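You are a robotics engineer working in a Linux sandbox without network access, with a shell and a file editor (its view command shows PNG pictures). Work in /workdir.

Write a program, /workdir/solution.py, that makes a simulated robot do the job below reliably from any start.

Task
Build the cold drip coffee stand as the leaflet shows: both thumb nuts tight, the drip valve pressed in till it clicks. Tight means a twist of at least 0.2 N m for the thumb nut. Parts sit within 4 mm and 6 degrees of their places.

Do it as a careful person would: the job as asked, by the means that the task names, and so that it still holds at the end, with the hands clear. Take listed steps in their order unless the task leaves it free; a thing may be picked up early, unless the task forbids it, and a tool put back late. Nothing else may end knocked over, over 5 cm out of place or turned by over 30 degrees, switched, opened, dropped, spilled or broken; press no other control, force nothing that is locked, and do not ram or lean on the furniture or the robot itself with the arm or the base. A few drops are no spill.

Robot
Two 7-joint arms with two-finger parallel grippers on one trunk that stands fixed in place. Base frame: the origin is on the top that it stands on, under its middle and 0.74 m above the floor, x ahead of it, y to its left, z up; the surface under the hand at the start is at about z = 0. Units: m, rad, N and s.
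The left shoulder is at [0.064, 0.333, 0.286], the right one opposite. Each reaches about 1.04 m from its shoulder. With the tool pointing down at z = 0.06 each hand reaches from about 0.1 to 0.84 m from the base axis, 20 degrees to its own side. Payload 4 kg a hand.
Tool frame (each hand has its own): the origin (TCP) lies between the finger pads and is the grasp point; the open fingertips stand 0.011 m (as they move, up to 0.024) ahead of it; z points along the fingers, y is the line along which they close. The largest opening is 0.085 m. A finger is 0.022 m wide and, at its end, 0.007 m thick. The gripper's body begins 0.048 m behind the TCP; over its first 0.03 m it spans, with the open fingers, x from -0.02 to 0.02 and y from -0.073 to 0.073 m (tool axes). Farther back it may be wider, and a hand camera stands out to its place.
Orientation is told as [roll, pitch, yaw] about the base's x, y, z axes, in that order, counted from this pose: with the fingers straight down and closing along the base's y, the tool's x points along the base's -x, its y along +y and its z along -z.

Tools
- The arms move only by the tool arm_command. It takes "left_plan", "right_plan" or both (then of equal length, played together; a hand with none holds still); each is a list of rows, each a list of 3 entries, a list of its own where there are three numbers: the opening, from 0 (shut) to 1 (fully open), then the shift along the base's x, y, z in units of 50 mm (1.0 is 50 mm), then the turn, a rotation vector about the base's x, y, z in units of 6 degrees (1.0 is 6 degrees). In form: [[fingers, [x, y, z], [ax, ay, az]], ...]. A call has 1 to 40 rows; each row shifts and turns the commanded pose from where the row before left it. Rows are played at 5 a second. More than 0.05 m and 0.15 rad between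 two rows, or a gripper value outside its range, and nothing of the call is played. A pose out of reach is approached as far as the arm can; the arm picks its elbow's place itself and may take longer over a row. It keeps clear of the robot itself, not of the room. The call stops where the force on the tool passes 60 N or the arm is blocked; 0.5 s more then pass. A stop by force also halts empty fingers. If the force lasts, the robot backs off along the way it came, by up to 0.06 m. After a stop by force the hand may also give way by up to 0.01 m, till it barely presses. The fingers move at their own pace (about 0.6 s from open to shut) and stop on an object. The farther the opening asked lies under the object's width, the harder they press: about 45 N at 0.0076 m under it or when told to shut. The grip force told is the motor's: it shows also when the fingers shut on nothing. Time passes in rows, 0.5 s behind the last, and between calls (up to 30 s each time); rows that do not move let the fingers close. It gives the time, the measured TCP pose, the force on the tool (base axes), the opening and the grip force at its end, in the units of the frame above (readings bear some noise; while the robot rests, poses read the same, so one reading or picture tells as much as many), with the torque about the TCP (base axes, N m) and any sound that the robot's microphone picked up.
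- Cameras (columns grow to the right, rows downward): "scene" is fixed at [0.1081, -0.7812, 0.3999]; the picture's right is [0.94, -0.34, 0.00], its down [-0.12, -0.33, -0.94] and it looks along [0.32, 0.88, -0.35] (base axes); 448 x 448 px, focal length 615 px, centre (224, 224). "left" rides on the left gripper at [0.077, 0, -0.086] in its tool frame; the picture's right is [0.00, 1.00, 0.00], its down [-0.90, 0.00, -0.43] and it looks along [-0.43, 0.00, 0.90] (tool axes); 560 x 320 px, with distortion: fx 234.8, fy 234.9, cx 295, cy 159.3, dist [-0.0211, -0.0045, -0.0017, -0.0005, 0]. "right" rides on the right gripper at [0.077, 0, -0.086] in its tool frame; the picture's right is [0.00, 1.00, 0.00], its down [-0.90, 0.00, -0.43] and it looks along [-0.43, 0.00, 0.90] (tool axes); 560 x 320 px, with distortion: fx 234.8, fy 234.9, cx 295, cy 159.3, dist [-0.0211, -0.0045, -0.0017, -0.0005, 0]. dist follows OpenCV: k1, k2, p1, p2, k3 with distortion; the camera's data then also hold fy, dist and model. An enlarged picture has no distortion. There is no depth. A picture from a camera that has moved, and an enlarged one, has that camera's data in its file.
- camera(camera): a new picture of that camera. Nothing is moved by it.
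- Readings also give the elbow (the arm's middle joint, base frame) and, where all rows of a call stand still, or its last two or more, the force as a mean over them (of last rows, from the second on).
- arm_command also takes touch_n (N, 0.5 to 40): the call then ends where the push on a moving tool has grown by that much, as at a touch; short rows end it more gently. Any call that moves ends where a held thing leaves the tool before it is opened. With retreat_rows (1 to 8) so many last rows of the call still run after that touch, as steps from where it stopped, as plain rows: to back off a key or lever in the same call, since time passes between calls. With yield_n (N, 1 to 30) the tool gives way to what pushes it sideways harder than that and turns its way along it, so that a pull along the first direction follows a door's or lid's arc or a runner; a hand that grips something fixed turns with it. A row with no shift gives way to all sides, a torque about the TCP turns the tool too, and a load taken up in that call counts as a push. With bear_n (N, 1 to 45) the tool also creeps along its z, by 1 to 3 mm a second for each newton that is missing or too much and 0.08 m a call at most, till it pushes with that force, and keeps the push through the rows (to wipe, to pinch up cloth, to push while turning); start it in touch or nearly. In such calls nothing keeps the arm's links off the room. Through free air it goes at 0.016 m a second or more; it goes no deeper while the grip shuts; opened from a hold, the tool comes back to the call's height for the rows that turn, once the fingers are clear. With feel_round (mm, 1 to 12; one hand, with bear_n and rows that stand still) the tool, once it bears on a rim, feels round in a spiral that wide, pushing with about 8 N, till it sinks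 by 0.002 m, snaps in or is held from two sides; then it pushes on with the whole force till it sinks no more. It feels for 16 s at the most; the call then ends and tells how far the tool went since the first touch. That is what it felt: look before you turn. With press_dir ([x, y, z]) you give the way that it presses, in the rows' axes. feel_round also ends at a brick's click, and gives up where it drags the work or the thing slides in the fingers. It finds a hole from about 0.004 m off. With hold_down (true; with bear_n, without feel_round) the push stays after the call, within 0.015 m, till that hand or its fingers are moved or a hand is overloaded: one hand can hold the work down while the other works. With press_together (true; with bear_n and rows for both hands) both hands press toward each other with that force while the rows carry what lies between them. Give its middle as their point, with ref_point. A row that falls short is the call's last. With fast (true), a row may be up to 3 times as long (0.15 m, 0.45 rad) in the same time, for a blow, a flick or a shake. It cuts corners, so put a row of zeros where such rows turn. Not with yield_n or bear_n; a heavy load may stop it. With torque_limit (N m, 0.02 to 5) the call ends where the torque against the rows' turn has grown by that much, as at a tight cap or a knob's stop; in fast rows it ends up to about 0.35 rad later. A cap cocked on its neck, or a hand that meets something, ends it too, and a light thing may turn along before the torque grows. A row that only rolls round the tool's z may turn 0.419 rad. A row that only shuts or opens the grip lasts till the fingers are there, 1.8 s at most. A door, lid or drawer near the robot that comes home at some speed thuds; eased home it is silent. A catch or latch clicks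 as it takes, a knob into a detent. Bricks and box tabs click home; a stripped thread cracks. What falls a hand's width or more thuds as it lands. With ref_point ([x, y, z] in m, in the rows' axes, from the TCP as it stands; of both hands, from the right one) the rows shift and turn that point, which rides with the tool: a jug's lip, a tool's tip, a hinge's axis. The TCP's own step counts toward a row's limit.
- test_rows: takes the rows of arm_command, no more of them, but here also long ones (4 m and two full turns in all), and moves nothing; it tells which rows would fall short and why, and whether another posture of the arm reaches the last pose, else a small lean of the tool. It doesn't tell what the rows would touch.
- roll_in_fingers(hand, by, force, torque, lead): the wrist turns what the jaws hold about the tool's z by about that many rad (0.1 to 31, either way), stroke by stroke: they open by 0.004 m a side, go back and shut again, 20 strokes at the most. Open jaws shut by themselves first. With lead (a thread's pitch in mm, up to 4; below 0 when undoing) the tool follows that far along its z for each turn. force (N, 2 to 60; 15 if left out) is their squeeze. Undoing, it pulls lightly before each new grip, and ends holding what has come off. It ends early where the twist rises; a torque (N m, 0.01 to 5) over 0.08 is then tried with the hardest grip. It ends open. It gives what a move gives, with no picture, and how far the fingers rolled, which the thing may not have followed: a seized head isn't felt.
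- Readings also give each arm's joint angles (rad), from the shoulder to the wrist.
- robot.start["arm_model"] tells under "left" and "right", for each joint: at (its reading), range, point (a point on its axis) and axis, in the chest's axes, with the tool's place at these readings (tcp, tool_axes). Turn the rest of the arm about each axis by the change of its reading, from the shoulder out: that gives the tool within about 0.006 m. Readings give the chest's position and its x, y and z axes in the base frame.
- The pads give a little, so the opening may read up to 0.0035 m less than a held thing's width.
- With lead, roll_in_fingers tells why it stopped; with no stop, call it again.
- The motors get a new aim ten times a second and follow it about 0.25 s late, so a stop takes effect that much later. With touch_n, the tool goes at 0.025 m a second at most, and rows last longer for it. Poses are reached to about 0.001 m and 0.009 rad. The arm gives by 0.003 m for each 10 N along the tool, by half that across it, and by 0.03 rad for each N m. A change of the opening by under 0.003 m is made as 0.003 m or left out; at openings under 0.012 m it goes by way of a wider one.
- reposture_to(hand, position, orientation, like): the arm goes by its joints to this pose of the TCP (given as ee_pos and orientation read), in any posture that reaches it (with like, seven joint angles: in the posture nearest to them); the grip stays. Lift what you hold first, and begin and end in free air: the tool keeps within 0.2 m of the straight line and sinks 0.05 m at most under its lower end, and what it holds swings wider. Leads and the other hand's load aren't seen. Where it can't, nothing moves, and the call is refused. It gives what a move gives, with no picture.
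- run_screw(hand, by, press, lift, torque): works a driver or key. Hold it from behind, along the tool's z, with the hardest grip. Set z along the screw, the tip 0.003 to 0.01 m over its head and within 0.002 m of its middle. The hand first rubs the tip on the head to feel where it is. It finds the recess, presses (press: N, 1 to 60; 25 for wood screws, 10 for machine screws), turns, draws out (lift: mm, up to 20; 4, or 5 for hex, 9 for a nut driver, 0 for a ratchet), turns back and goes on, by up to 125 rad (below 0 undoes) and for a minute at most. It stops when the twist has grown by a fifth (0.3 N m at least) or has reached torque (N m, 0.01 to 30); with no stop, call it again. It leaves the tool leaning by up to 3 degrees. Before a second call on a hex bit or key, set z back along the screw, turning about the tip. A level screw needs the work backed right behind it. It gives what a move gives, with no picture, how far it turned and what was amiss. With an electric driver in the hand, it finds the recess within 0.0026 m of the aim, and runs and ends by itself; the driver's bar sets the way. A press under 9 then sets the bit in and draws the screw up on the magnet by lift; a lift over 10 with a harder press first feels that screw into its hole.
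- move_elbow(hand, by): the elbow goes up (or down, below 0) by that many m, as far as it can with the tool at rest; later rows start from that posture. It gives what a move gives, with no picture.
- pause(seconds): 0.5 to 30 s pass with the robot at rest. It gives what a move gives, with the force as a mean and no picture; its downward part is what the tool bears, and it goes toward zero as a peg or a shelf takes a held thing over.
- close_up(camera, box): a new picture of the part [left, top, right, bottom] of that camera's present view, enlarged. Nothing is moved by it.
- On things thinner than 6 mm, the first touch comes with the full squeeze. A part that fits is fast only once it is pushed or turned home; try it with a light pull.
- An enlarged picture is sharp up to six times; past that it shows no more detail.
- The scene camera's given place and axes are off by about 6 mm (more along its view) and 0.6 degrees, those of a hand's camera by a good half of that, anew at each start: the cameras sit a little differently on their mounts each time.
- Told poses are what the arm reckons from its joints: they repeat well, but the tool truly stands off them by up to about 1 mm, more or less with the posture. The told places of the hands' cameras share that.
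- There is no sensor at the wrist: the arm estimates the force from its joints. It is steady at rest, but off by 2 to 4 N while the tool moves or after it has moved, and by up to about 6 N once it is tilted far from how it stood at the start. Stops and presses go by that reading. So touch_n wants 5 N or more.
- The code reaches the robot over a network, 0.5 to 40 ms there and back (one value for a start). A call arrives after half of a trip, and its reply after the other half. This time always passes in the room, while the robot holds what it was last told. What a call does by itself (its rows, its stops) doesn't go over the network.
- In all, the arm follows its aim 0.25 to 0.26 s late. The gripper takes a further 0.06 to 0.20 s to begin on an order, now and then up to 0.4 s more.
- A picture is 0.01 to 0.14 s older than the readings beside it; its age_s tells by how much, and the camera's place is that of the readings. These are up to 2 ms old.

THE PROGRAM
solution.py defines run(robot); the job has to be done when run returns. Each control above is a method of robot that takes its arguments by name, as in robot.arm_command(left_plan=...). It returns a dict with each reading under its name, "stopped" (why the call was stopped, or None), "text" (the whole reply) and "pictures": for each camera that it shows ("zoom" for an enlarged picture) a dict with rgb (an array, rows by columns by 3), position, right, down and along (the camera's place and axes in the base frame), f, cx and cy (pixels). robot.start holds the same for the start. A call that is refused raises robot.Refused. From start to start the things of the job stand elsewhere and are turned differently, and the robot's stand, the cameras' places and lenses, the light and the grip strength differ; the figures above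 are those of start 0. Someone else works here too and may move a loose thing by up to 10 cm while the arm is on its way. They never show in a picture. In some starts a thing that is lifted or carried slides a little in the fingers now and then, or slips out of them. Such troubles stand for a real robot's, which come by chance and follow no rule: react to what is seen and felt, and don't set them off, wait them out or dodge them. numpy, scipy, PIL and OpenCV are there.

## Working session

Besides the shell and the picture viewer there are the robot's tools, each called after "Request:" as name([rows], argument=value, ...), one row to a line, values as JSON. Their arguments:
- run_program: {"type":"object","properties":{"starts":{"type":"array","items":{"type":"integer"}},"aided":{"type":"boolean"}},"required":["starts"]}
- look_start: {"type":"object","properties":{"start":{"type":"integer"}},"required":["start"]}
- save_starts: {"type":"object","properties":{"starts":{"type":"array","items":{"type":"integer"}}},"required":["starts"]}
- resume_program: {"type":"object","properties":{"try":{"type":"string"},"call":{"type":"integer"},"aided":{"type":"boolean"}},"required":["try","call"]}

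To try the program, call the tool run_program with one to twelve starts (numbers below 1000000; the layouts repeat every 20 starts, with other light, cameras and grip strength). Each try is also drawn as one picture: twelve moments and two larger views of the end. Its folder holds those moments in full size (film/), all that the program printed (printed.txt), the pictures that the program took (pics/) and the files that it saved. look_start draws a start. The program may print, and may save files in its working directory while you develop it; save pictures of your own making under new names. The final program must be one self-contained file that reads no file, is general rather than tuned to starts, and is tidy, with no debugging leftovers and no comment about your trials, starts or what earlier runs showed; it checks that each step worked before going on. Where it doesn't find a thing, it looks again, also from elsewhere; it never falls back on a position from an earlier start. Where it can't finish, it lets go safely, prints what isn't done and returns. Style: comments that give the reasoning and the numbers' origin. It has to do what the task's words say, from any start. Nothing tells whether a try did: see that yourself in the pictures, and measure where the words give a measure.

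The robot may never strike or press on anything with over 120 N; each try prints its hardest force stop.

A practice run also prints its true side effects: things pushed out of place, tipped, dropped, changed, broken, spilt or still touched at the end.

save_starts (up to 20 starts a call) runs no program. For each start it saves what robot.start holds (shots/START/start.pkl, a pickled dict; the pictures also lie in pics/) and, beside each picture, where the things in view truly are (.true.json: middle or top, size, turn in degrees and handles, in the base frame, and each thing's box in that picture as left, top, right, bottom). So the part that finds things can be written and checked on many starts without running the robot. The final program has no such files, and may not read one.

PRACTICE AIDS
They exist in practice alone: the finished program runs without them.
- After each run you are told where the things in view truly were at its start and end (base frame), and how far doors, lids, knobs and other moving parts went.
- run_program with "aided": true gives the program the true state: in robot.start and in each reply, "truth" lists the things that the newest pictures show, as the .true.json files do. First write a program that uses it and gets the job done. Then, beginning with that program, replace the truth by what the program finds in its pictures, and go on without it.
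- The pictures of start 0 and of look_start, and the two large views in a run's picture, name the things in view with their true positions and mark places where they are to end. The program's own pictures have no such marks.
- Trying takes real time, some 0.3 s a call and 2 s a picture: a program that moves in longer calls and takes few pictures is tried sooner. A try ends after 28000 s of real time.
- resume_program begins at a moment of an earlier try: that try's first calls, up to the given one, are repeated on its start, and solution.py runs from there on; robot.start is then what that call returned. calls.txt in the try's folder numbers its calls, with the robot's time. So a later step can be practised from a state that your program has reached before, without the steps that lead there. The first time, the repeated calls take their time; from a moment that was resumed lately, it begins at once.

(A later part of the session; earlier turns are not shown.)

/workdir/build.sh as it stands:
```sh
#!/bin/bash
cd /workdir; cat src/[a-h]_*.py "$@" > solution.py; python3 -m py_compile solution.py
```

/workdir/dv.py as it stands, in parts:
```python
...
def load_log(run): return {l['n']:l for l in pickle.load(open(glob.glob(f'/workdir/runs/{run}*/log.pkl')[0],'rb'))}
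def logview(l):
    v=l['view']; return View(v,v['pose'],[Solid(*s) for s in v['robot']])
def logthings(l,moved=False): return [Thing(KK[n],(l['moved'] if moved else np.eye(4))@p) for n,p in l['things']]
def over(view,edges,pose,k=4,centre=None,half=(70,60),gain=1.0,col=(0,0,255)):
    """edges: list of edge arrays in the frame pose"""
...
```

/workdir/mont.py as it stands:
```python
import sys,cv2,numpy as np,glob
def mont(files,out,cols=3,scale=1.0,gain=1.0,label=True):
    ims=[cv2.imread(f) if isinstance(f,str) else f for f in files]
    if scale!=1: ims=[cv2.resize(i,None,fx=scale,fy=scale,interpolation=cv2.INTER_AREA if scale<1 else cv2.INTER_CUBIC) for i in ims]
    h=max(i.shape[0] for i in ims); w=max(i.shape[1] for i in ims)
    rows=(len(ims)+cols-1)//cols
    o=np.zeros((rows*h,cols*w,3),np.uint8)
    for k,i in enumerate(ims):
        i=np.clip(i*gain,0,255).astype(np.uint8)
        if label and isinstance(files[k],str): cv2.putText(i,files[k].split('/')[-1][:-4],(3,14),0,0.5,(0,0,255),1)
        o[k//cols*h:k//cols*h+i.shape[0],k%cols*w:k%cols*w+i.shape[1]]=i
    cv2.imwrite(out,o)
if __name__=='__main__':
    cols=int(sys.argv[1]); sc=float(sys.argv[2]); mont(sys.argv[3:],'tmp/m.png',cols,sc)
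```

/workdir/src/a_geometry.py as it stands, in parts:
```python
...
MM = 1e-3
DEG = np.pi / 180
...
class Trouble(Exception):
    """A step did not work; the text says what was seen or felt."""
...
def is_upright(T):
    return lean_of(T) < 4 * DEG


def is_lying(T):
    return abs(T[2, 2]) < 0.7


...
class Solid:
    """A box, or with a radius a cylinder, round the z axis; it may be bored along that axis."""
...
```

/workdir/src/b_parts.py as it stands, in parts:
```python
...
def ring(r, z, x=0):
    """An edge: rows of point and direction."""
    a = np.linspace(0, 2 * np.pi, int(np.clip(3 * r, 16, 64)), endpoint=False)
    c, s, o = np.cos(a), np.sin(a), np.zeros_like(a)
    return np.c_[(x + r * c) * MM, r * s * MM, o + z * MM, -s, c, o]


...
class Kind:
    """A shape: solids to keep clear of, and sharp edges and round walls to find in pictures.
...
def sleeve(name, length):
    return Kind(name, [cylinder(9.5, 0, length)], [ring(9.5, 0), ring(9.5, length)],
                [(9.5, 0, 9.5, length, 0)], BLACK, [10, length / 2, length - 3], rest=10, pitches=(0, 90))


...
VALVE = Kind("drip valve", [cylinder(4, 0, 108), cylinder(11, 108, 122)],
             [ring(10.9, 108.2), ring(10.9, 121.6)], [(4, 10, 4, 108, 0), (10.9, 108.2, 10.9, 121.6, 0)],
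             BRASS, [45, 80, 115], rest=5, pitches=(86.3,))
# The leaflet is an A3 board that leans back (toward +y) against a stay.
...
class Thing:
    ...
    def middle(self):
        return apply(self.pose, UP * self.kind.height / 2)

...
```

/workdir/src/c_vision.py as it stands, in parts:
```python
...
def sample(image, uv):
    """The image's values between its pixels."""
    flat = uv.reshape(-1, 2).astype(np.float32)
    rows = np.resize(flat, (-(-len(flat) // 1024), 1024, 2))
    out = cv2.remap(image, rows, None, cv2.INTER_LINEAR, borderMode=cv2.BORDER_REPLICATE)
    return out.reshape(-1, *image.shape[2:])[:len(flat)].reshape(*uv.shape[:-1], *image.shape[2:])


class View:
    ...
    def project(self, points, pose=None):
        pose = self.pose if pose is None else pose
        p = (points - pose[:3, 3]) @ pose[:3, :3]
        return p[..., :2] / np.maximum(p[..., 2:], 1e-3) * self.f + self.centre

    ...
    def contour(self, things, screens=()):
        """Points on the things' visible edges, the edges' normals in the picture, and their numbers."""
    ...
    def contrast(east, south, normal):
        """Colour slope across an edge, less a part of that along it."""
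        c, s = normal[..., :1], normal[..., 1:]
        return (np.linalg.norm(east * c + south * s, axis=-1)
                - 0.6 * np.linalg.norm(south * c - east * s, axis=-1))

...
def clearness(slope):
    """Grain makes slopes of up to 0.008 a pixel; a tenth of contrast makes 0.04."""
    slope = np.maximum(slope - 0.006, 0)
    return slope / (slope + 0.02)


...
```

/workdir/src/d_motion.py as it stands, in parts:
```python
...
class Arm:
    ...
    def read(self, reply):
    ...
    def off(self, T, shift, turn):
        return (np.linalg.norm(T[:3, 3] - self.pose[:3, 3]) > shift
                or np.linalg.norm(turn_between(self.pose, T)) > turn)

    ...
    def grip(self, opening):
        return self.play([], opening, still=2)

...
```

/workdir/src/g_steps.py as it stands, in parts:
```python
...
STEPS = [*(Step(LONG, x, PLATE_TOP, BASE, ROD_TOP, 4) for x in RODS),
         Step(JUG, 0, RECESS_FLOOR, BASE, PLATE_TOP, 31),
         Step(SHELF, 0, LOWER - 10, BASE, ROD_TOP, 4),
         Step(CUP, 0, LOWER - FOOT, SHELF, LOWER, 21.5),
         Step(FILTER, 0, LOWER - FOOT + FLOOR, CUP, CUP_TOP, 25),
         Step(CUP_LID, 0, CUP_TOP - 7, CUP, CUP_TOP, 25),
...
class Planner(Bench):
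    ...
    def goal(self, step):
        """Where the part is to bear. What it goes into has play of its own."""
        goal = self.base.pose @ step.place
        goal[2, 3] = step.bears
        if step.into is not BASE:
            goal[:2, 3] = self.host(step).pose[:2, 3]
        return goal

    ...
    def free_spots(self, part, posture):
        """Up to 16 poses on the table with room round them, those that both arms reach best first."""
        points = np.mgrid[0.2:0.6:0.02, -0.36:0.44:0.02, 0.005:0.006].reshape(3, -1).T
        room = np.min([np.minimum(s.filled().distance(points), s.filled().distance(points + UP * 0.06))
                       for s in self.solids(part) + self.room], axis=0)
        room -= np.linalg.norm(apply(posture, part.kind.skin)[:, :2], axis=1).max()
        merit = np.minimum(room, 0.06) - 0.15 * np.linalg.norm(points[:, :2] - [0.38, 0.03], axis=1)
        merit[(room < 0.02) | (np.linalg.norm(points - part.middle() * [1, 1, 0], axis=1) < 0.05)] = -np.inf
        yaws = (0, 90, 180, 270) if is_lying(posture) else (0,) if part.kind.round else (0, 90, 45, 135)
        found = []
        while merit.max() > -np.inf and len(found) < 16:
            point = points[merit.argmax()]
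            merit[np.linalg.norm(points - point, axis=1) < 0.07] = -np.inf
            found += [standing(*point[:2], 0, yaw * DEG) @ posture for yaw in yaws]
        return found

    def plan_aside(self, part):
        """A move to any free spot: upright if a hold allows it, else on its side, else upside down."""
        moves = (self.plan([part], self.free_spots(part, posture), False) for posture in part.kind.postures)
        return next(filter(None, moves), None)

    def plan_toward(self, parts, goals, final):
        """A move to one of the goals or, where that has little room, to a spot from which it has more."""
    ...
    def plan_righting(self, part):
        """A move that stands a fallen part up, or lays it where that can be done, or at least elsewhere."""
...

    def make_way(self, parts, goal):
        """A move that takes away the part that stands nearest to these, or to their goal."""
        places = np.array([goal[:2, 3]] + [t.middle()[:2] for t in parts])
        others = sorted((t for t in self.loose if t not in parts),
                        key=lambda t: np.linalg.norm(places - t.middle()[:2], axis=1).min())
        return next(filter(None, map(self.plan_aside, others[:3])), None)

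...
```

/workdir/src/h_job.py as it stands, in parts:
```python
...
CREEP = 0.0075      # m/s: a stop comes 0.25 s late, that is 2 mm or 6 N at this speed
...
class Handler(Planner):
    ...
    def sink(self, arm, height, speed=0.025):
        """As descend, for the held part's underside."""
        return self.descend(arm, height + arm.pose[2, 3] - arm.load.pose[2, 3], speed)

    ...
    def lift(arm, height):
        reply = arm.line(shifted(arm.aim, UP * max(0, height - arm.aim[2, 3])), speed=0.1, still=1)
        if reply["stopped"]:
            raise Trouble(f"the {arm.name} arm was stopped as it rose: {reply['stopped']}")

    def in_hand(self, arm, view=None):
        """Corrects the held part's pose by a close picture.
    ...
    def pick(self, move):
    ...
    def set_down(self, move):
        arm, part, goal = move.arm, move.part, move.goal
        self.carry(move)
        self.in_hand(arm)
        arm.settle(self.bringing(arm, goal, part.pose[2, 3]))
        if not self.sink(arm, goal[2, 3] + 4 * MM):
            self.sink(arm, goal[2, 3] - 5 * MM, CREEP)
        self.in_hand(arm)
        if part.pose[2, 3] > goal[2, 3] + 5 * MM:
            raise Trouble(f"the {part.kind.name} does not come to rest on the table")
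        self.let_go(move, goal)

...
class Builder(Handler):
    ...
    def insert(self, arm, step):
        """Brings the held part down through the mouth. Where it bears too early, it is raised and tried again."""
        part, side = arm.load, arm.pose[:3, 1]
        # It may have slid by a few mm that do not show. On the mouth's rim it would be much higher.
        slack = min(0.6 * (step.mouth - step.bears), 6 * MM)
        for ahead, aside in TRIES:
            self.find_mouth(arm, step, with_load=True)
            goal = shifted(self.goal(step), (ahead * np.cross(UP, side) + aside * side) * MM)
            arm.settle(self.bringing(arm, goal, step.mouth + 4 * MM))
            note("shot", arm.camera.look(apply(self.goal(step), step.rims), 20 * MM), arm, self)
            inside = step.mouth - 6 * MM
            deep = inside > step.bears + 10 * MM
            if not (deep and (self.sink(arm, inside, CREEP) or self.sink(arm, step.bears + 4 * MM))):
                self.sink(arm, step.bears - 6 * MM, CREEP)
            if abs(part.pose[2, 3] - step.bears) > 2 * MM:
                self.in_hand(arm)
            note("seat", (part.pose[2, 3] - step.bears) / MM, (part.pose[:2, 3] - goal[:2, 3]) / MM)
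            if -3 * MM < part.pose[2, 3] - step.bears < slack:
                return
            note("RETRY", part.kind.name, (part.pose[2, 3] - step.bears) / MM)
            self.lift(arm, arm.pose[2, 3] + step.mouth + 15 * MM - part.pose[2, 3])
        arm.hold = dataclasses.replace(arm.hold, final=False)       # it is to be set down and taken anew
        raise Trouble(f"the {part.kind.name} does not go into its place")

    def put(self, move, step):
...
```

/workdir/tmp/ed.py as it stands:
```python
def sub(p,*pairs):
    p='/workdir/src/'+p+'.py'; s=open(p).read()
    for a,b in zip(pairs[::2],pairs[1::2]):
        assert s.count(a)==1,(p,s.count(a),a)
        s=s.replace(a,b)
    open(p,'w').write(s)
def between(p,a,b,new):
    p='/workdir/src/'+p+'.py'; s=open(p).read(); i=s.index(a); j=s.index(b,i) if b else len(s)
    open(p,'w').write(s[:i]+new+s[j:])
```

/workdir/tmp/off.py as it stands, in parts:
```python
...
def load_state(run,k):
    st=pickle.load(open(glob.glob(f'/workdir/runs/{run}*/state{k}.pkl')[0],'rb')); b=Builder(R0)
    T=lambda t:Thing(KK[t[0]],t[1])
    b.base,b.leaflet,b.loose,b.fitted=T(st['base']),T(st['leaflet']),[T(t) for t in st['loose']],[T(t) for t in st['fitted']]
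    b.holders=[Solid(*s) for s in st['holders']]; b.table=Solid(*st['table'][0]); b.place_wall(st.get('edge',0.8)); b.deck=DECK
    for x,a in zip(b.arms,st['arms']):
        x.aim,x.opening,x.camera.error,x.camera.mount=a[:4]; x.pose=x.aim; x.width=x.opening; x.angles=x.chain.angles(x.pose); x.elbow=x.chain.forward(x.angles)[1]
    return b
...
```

View /workdir/tmp/m.png

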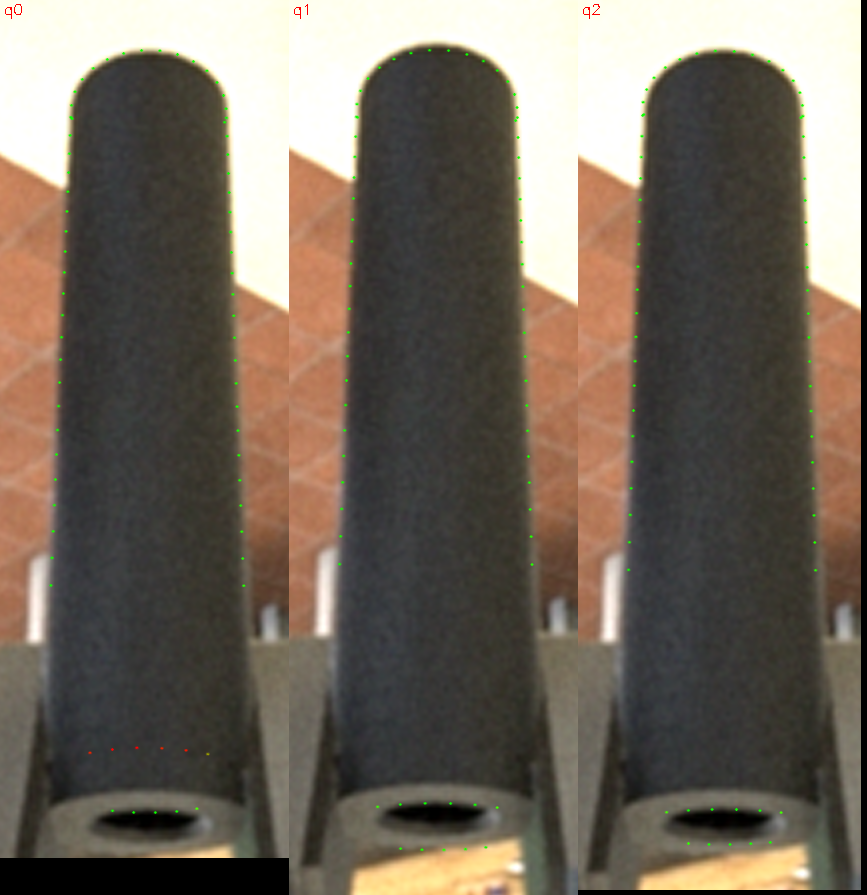

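```bash
cd /workdir; cat > tmp/t_bore.py <<'EOF'
exec(open('/workdir/tmp/off.py').read())
import re
def scan(obs,rr,zz,solid):
    S=np.zeros((len(rr),len(zz)))
    for i,r in enumerate(rr):
        for j,z in enumerate(zz):
            k2=Kind.__new__(Kind); k2.edges=[ring(r,z)]; k2.walls=[]; k2.through=(); k2.clear=False; k2.height=0.1; k2.solids=solid(r,z); c=[]
            for v,P,scr in obs:
                p,n,_=v.contour([Thing(k2,P)],scr)
                if len(p): uv=v.project(p); c+=list(clearness(v.contrast(*(sample(s,uv) for s in v.slopes),n)/sample(v.light,uv)))
            S[i,j]=np.mean(c) if c else 0
    for i,j in sorted(np.argwhere(S==ndimage.maximum_filter(S,3)).tolist(),key=lambda k:-S[k[0],k[1]])[:5]: print('  ',rr[i],zz[j],round(S[i,j],2))
obs=collections.defaultdict(list)
for d in sorted(glob.glob('/workdir/runs/033_*'))[:8]:
    run=os.path.basename(d); txt=open(d+'/notes.txt').read(); L=load_log(run)
    for name in ('short sleeve','long sleeve'):
        n=int(re.findall(r'#(\d+) locate '+name,txt)[0]); l=L[n]; obs[name].append((logview(l),logthings(l,True)[0].pose,[]))
        for n in re.findall(r'#(\d+) inspect '+name,txt)[:1]:
            for k in (0,1): l=L[int(n)+k]; obs[name].append((logview(l),logthings(l,True)[0].pose,[Solid(*s) for s in l['screens']]))
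    for n in re.findall(r'#(\d+) held drip',txt)[:2]:
        l=L[int(n)]; obs['valve'].append((logview(l),logthings(l,True)[0].pose,[]))
print('short'); scan(obs['short sleeve'],np.arange(4,10.1,0.25),np.arange(83,87.1,0.5),lambda r,z:[])
print('long'); scan(obs['long sleeve'],np.arange(4,10.1,0.25),np.arange(118,122.1,0.5),lambda r,z:[])
for run,ns in (('033_start85',(154,)),('032_start66',None),('032_start64',(11,12)),('032_start68',(9,10))):
    pass
ims=[over(v,[ring(4,0),ring(4,10)],P,k=8,half=(25,25)) for v,P,_ in obs['valve'][:8]]
for i,im in enumerate(ims): cv2.imwrite(f'tmp/q{i}.png',im)
EOF
python3 tmp/t_bore.py; python3 mont.py 4 1 tmp/q[0-7].png
```

```text
short
   4.25 84.5 0.91
   9.5 85.0 0.8
   5.25 85.0 0.78
   7.0 87.0 0.59
long
   4.0 119.5 0.92
   9.25 120.0 0.76
   7.75 121.0 0.69
   4.75 122.0 0.6
```

View /workdir/tmp/m.png

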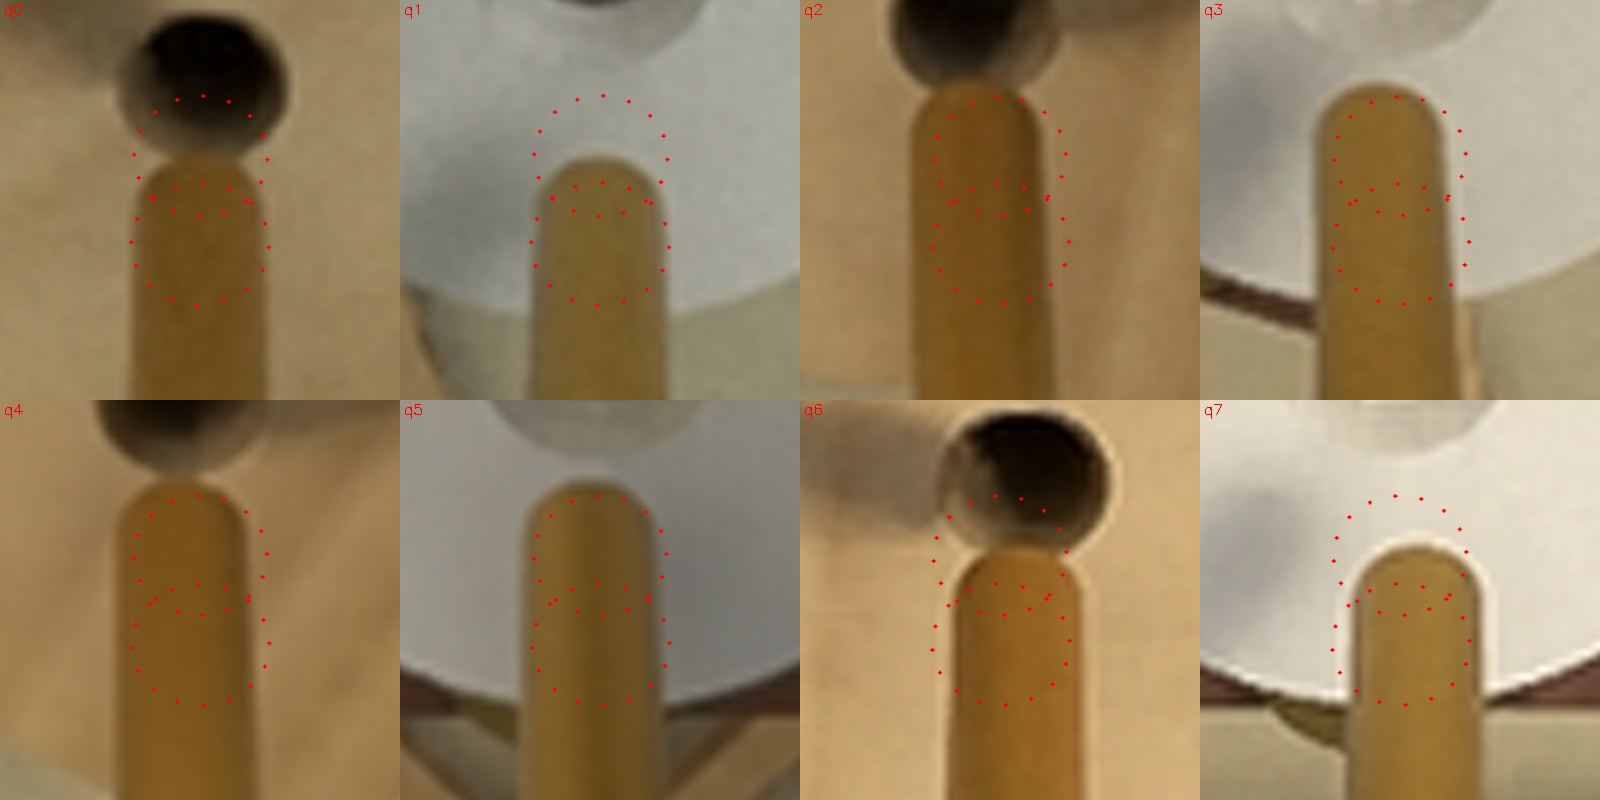

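```bash
cd /workdir; cat > tmp/e1.py <<'EOF'
exec(open('/workdir/tmp/ed.py').read())
sub('b_parts','''[ring(9.5, 0), ring(9.5, length)],
''','''[ring(r, z) for r in (5.25, 9.5) for z in (0, length)],
''',
'''             [ring(10.9, 108.2), ring(10.9, 121.6)], [(4, 10, 4, 108, 0), (10.9, 108.2, 10.9, 121.6, 0)],
''','''             [ring(3.9, 1), ring(10.9, 108.2), ring(10.9, 121.6)], [(4, 10, 4, 108, 0), (10.9, 108.2, 10.9, 121.6, 0)],
''')
sub('g_steps','''"""Up to 16 poses on the table with room round them, those that both arms reach best first."""
        points = np.mgrid[0.2:0.6:0.02, -0.36:0.44:0.02, 0.005:0.006].reshape(3, -1).T
''','''"""Poses at up to 8 spots on the table with room round them, those that both arms reach best first."""
        points = np.mgrid[0.2:0.6:0.02, -0.5:0.58:0.02, 0.005:0.006].reshape(3, -1).T
''',
'''        while merit.max() > -np.inf and len(found) < 16:
            point = points[merit.argmax()]
            merit[np.linalg.norm(points - point, axis=1) < 0.07] = -np.inf
''','''        while merit.max() > -np.inf and len(found) < 8 * len(yaws):
            point = points[merit.argmax()]
            merit[np.linalg.norm(points - point, axis=1) < 0.09] = -np.inf
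''')
between('g_steps','    def make_way(',None,'''    def lead(self, step):
        """The move that does the step, or else one that brings its part nearer to that.

        A fallen part is first stood up, since only then is its pose known well enough to fit it.
        The valve cannot stand, but has a funnel to guide it.
        """
        held = [arm.load for arm in self.arms if arm.load]
        parts = held or [t for t in self.loose if t.kind is step.kind]
        ready = [t for t in parts if t.kind is step.kind and (held or is_upright(t.pose) or t.kind is VALVE)]
        move = ready and self.plan_toward(ready, [self.goal(step)], True)
        if held:
            return move or self.plan_aside(held[0])
        return move or next(filter(None, (self.plan_righting(t) for t in parts if t not in ready)), None)

    def make_way(self, step):
        """A move that takes away a part which keeps the hands from doing the step."""
        places = np.array([self.goal(step)[:2, 3]] + [t.middle()[:2] for t in self.loose if t.kind is step.kind])
        distance = {t: np.linalg.norm(places - t.middle()[:2], axis=1).min() for t in self.loose if t.kind is not step.kind}
        near = sorted((t for t in distance if distance[t] < 0.2), key=distance.get)[:4]
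        loose = self.loose
        for count in range(1, len(near) + 1):
            self.loose = [t for t in loose if t not in near[:count]]
            helps, self.loose = self.lead(step), loose
            if helps:
                return next(filter(None, map(self.plan_aside, near[count - 1::-1])), None)
        return None

    def next_move(self, step):
        move = self.lead(step) or not any(arm.load for arm in self.arms) and self.make_way(step)
        if not move:
            raise Trouble(f"no hand finds room to fit the {step.kind.name}")
        return move
''')
sub('h_job','''        if not self.sink(arm, goal[2, 3] + 4 * MM):
            self.sink(arm, goal[2, 3] - 5 * MM, CREEP)
        self.in_hand(arm)
        if part.pose[2, 3] > goal[2, 3] + 5 * MM:
''','''        if not self.sink(arm, goal[2, 3] + 4 * MM):
            self.sink(arm, goal[2, 3] - 5 * MM, CREEP)
        self.in_hand(arm)
        # Beside a part that is laid on its side, the fingertips may be the first to touch.
        if part.pose[2, 3] > goal[2, 3] + (12 if is_lying(goal) else 5) * MM:
''',
'''        slack = min(0.6 * (step.mouth - step.bears), 6 * MM)
''','''        slack, jams = min(0.6 * (step.mouth - step.bears), 6 * MM), 0
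''',
'''            self.lift(arm, arm.pose[2, 3] + step.mouth + 15 * MM - part.pose[2, 3])
''','''            # If it sticks well past the mouth, it is cocked or the hand is in the way; no shift mends that.
            jams += part.pose[2, 3] < step.mouth - 12 * MM
            self.lift(arm, arm.pose[2, 3] + step.mouth + 15 * MM - part.pose[2, 3])
            if jams == 2:
                break
''')
EOF
python3 tmp/e1.py; cat tmp/t_plan.py; cat > tmp/t_sh3.py <<'EOF'
exec(open('/workdir/tmp/off.py').read())
D=lambda m: m and (m.part.kind.name,m.final,m.arm.name,round(np.arctan2(m.hold.grip[0,2],-m.hold.grip[2,2])/DEG),round(m.hold.grip[0,3]/MM),round(m.pick.merit,2),round(m.put.merit,2),m.goal[:2,3].round(2))
for k in (3,9):
    b=load_state('033_start85',k)
    for _ in range(3):
        t0=time.time(); m=b.next_move(STEPS[k]); print(k,D(m),round(time.time()-t0),flush=True); m.part.pose=m.goal
        if m.final: break
EOF
python3 tmp/t_sh3.py
```

```text
exec(open('/workdir/tmp/off.py').read())
EDGES={5:0.705}
def world(s):
    fn=f'/workdir/tmp/world_{s}.pkl'
    if not os.path.exists(fn):
        vs,th=calibrated(s,('wide','zoom')); found=[]
        fixed=[cylinder(52,0,335,60,330),cylinder(52,0,335,60,-330),cylinder(50,0,135)]; tab=table_top(vs)
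        for kind in (BASE,LEAFLET,*KIT): found.append(max(detect(vs,kind,frame(UP*kind.rest),tab,found,fixed),key=lambda p:p[0])[1])
        pickle.dump([(t.kind.name,t.pose) for t in found],open(fn,'wb'))
    return [Thing(KK[n],p) for n,p in pickle.load(open(fn,'rb'))]
def jump(arm,T):
    if arm.load: arm.load.pose=T@inverse(arm.pose)@arm.load.pose
    arm.pose=arm.aim=T; arm.angles=arm.chain.angles(T); arm.elbow=arm.chain.forward(arm.angles)[1]
def follow(arm,legs,opening=None):
    jump(arm,legs[-1][-1])
    if opening is not None: arm.width=opening
    return dict(stopped=None)
Arm.grip=lambda a,o:setattr(a,'width',o); Arm.follow=follow; Arm.straighten=lambda a:None
def bench(s):
    th=world(s); b=Builder(R0); b.base,b.leaflet,*b.loose=th
    b.holders=[x.moved(t.pose) for t in b.loose for x in HOLDERS.get(t.kind,[])]
    for a in b.arms: jump(a,a.home)
    b.deck=DECK; b.place_wall(EDGES.get(s%20,0.8))
    return b
def simulate(b,tag):
    txt=''; t0=time.time()
    for step in STEPS:
        final=False
        for _ in range(8):
            t1=time.time()
            try:
                m=b.next_move(step); final=m.final
                txt+=f' {m.part.kind.name[:5]}{"" if final else "~"}:{m.arm.name[0]}{np.arcsin(m.hold.grip[0,2])/DEG:.0f}'+('' if m.merit>=0.6 else f'({m.pick.merit:.2f},{m.put.merit:.2f})')+(f'[{time.time()-t1:.0f}s]' if time.time()-t1>8 else '')
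                a=m.arm; b.park(a.other); b.travel(a,m.pick.above,m.hold.opening); jump(a,m.pick.pose); a.load=m.part; a.hold=m.hold; a.width=m.hold.width; jump(a,m.pick.above)
                b.travel(a,m.put.above); jump(a,m.put.pose); a.load=None; a.width=m.hold.release; jump(a,m.put.above)
                m.part.pose=m.goal
            except Trouble as e:
                txt+=f' !!{step.kind.name}: {e}'; final=True
                for a in b.arms: a.load=None; jump(a,a.home)
                part=[t for t in b.loose if t.kind is step.kind][0]; part.pose=b.goal(step); b.loose.remove(part); b.fitted.append(part); break
            if final:
                b.loose.remove(m.part); b.fitted.append(m.part); break
    try: [b.park(a) for a in b.arms]
    except Trouble as e: txt+=f' !!park {e}'
    print(tag,round(time.time()-t0),txt,flush=True)
def random_bench(seed):
    rng=np.random.default_rng(seed); W=[world(s) for s in range(20,40)]; b=bench(20)
    groups=[(BASE,),(LEAFLET,),(SHELF,),(LONG,SHORT),(VALVE,),(TANK,),(CUP,),(NUT,),(NUT,),(CUP_LID,),(TANK_LID,),(FILTER,),(JUG,)]
    while True:
        th=[]; sol=[a.foot() for a in b.arms]+POST[:2]; hol=[]
        for g in groups:
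            for _ in range(60):
                ts=[t for t in W[rng.integers(20)] if t.kind in g]
                if g==(NUT,): ts=[ts[rng.integers(2)]]
                M=motion(np.r_[rng.normal(0,0.012 if g==(LEAFLET,) else 0.025,2),0,0,0,rng.uniform(-3,3) if g==(BASE,) else rng.normal(0,0.02 if g==(LEAFLET,) else 0.15)],ts[0].pose[:3,3])
                ts=[Thing(t.kind,M@t.pose) for t in ts]; hs=[x.moved(t.pose) for t in ts for x in HOLDERS.get(t.kind,[])]
                pts=np.vstack([t.skin() for t in ts]+[h.skin() for h in hs])
                if gap_between(pts,[s.filled() for s in sol])>0.02 and (g==(LEAFLET,) or pts[:,0].min()>0.02): break
            else: break
            th+=ts; hol+=hs; sol+=solids_of(ts)+hs
        else: break
    b.base,b.leaflet,*b.loose=th; b.holders=hol
    return b
if __name__=='__main__':
    for s in map(int,sys.argv[1:]): simulate(bench(s) if s<100 else random_bench(s),s)
3 ('shelf', False, 'left', 35, -83, np.float64(0.63), 1.0, array([0.38, 0.52])) 25
3 ('shelf', True, 'left', 0, -20, 1.0, np.float64(0.67), array([0.32, 0.02])) 12
9 ('shelf', False, 'left', 35, -83, np.float64(0.63), 1.0, array([0.38, 0.5 ])) 39
9 ('shelf', True, 'left', 0, 0, 1.0, 1.0, array([0.32, 0.02])) 0
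```

```bash
cd /workdir; sed -i 's/^EDGES=.*/EDGES={5:0.7,12:0.7,11:0.75,14:0.75,17:0.74}/' tmp/t_plan.py; (timeout 560 python3 tmp/t_plan.py $(seq 20 29) > tmp/r1.txt 2>&1 & timeout 560 python3 tmp/t_plan.py $(seq 30 39) > tmp/r2.txt 2>&1; wait); cat tmp/r1.txt tmp/r2.txt
```

```text
20 36  long :r45 long :l45 jug:r50 shelf:l0[14s] groun:r0 filte:l0 cup l:r0 short:l45 short:l45 shelf:l0 thumb:l0 thumb~:l20 thumb:r0 water:r0 tank :l0 drip :r20
21 48  long :l45 long :l45 jug:l0(1.00,0.51) shelf:r0[28s] groun:r0 filte:r0 cup l:r0 short:l45 short:l45 shelf:l0 thumb:l0 thumb:r0 water:l0 tank :r0 drip :r20
22 36  long :l45 long :l45 jug:l0(1.00,0.51)[11s] shelf:r0[9s] groun:l15 filte:l0 cup l:r15 short:l45 short:l45 shelf:r0 thumb:l0 thumb:r0 water:r0 tank :r28 drip :r20
23 35  long :l45 long :l45 jug:l0(1.00,0.51) shelf:l0(0.36,0.68)[13s] groun:r0 filte:r0 cup l:r15 short:l45 short:l45 shelf:r20 thumb:l0 thumb~:l20 thumb:l0 water:r0 tank :r0 drip :r20
24 35  long :l45 long :l45 jug:l50 shelf:r0[13s] groun:r0 filte:r0 cup l:l0 short:l45 short:l45 shelf:r0 thumb:l0 thumb:l0 water:r0 tank :r0 drip :r20
25 159  long :l45 long :l45 jug:l-50[13s] shelf~:l35[27s] shelf:l0[13s] groun:l15[12s] filte:r0(0.58,1.00)[54s] cup l:l15 short:l45 short:l45 shelf:r20[13s] thumb:l0 thumb:l0 water:l0 tank :r0 drip :r20
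26 44  long :r45 long :l45 jug:l50 shelf:l0(0.45,0.67)[19s] groun:l0 filte:l0 cup l:l15 short:l45 short:l45 shelf:r-10 thumb:l0 thumb:r0(0.51,1.00) water:r0 tank :r0 drip :r20
27 50  long :l45 long :r45 jug:l50 shelf:l0[18s] groun:r0 filte:l0 cup l:l0 short:l45 short:l45 shelf:l10 thumb:l0 thumb~:r30 thumb:l0 water:l0 tank :l0 drip :r20
28 54  long :l45 long :l45 jug:r50 shelf:r0[29s] groun:l0 filte:r0 cup l:l0 short:l45 short:l45 shelf:r0 thumb:l0 thumb~:l20 thumb:r0 water:r0 tank :r15 drip :r20
29 61  long :l45 long :l45 jug:r50[9s] shelf:l0[37s] groun:r0 filte:l0 cup l:r0 short:l45 short:l45 shelf:r0 thumb:l0 thumb:r0 water:r0 tank :l0 drip :r20
30 35  long :l45 long :l45 jug:r50 shelf:r0[17s] groun:r0 filte:l0 cup l:r0 short:l45 short:l45 shelf:r10 thumb:l0 thumb:l0 water:l0 tank :r0 drip :r20
31 49  long :r45 long :l45 jug:r50 shelf:l0(0.56,0.68)[11s] groun:l0 filte:l0 cup l:l0 short:l45 short:l45 shelf:r20 thumb~:l30 thumb:l0 thumb~:l20 thumb:l0 water:r0 tank :r0 drip :r20
32 167  long :l45 long :l45 jug:l0(1.00,0.51)[24s] shelf:l0(0.50,0.68)[25s] groun:l0 filte:l0 cup l:r0 short:l45 short:l45 shelf:l30[9s] thumb:l0 thumb:r0(0.51,1.00)[25s] water:r0 tank :l15[64s] drip :r20
33 58  long :l45 long :l45 jug:r-50 shelf:r0(0.55,0.68)[28s] groun:l0 filte:r0 cup l:l0 short:l45 short:l45 shelf:r10 thumb:l0 thumb~:l20 thumb:r0 water:r0 tank :r0 drip :l20
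34 41  long :l45 long :l45 jug:l50 shelf:r0[17s] groun:l0 filte:l0 cup l:r0 short:l45 short:l45 shelf:r0 thumb:l0 thumb~:l20 thumb:r0 water:r0 tank :l15 drip :r20
35 41  long :l45 long :l45 jug:l50 shelf:r0[18s] groun:r0 filte:r0 cup l:r0 short:l45 short:l45 shelf:r0 thumb:l0 thumb:l0(0.26,1.00) water:r15 tank :r0 drip :r20
36 42  long :l45 long :l45 jug:r50 shelf:r0[21s] groun:r15 filte:l0 cup l:r0 short:l45 short:l45 shelf:r0 thumb:l0 thumb:l0 water:l0 tank :r0 drip :r20
37 45  long :l45 long :l45 jug:l50 shelf:r0(0.43,0.68)[19s] groun:r0 filte:l0 cup l:r0 short:l45 short:l45 shelf:r0 thumb:l0 thumb~:l20 thumb:r0 water:r0 tank :l0 drip :r20
38 53  long :l45 long :l45 jug:r0(1.00,0.51) shelf:r0[30s] groun:r0 filte:r0 cup l:l15 short:l45 short:l45 shelf:l10 thumb:l0 thumb:l0 water:r0 tank :r0 drip :r20
```

```bash
cd /workdir; ./build.sh src/dev.py; cp -r src bak/src_1420
```

```text
(no output)
```

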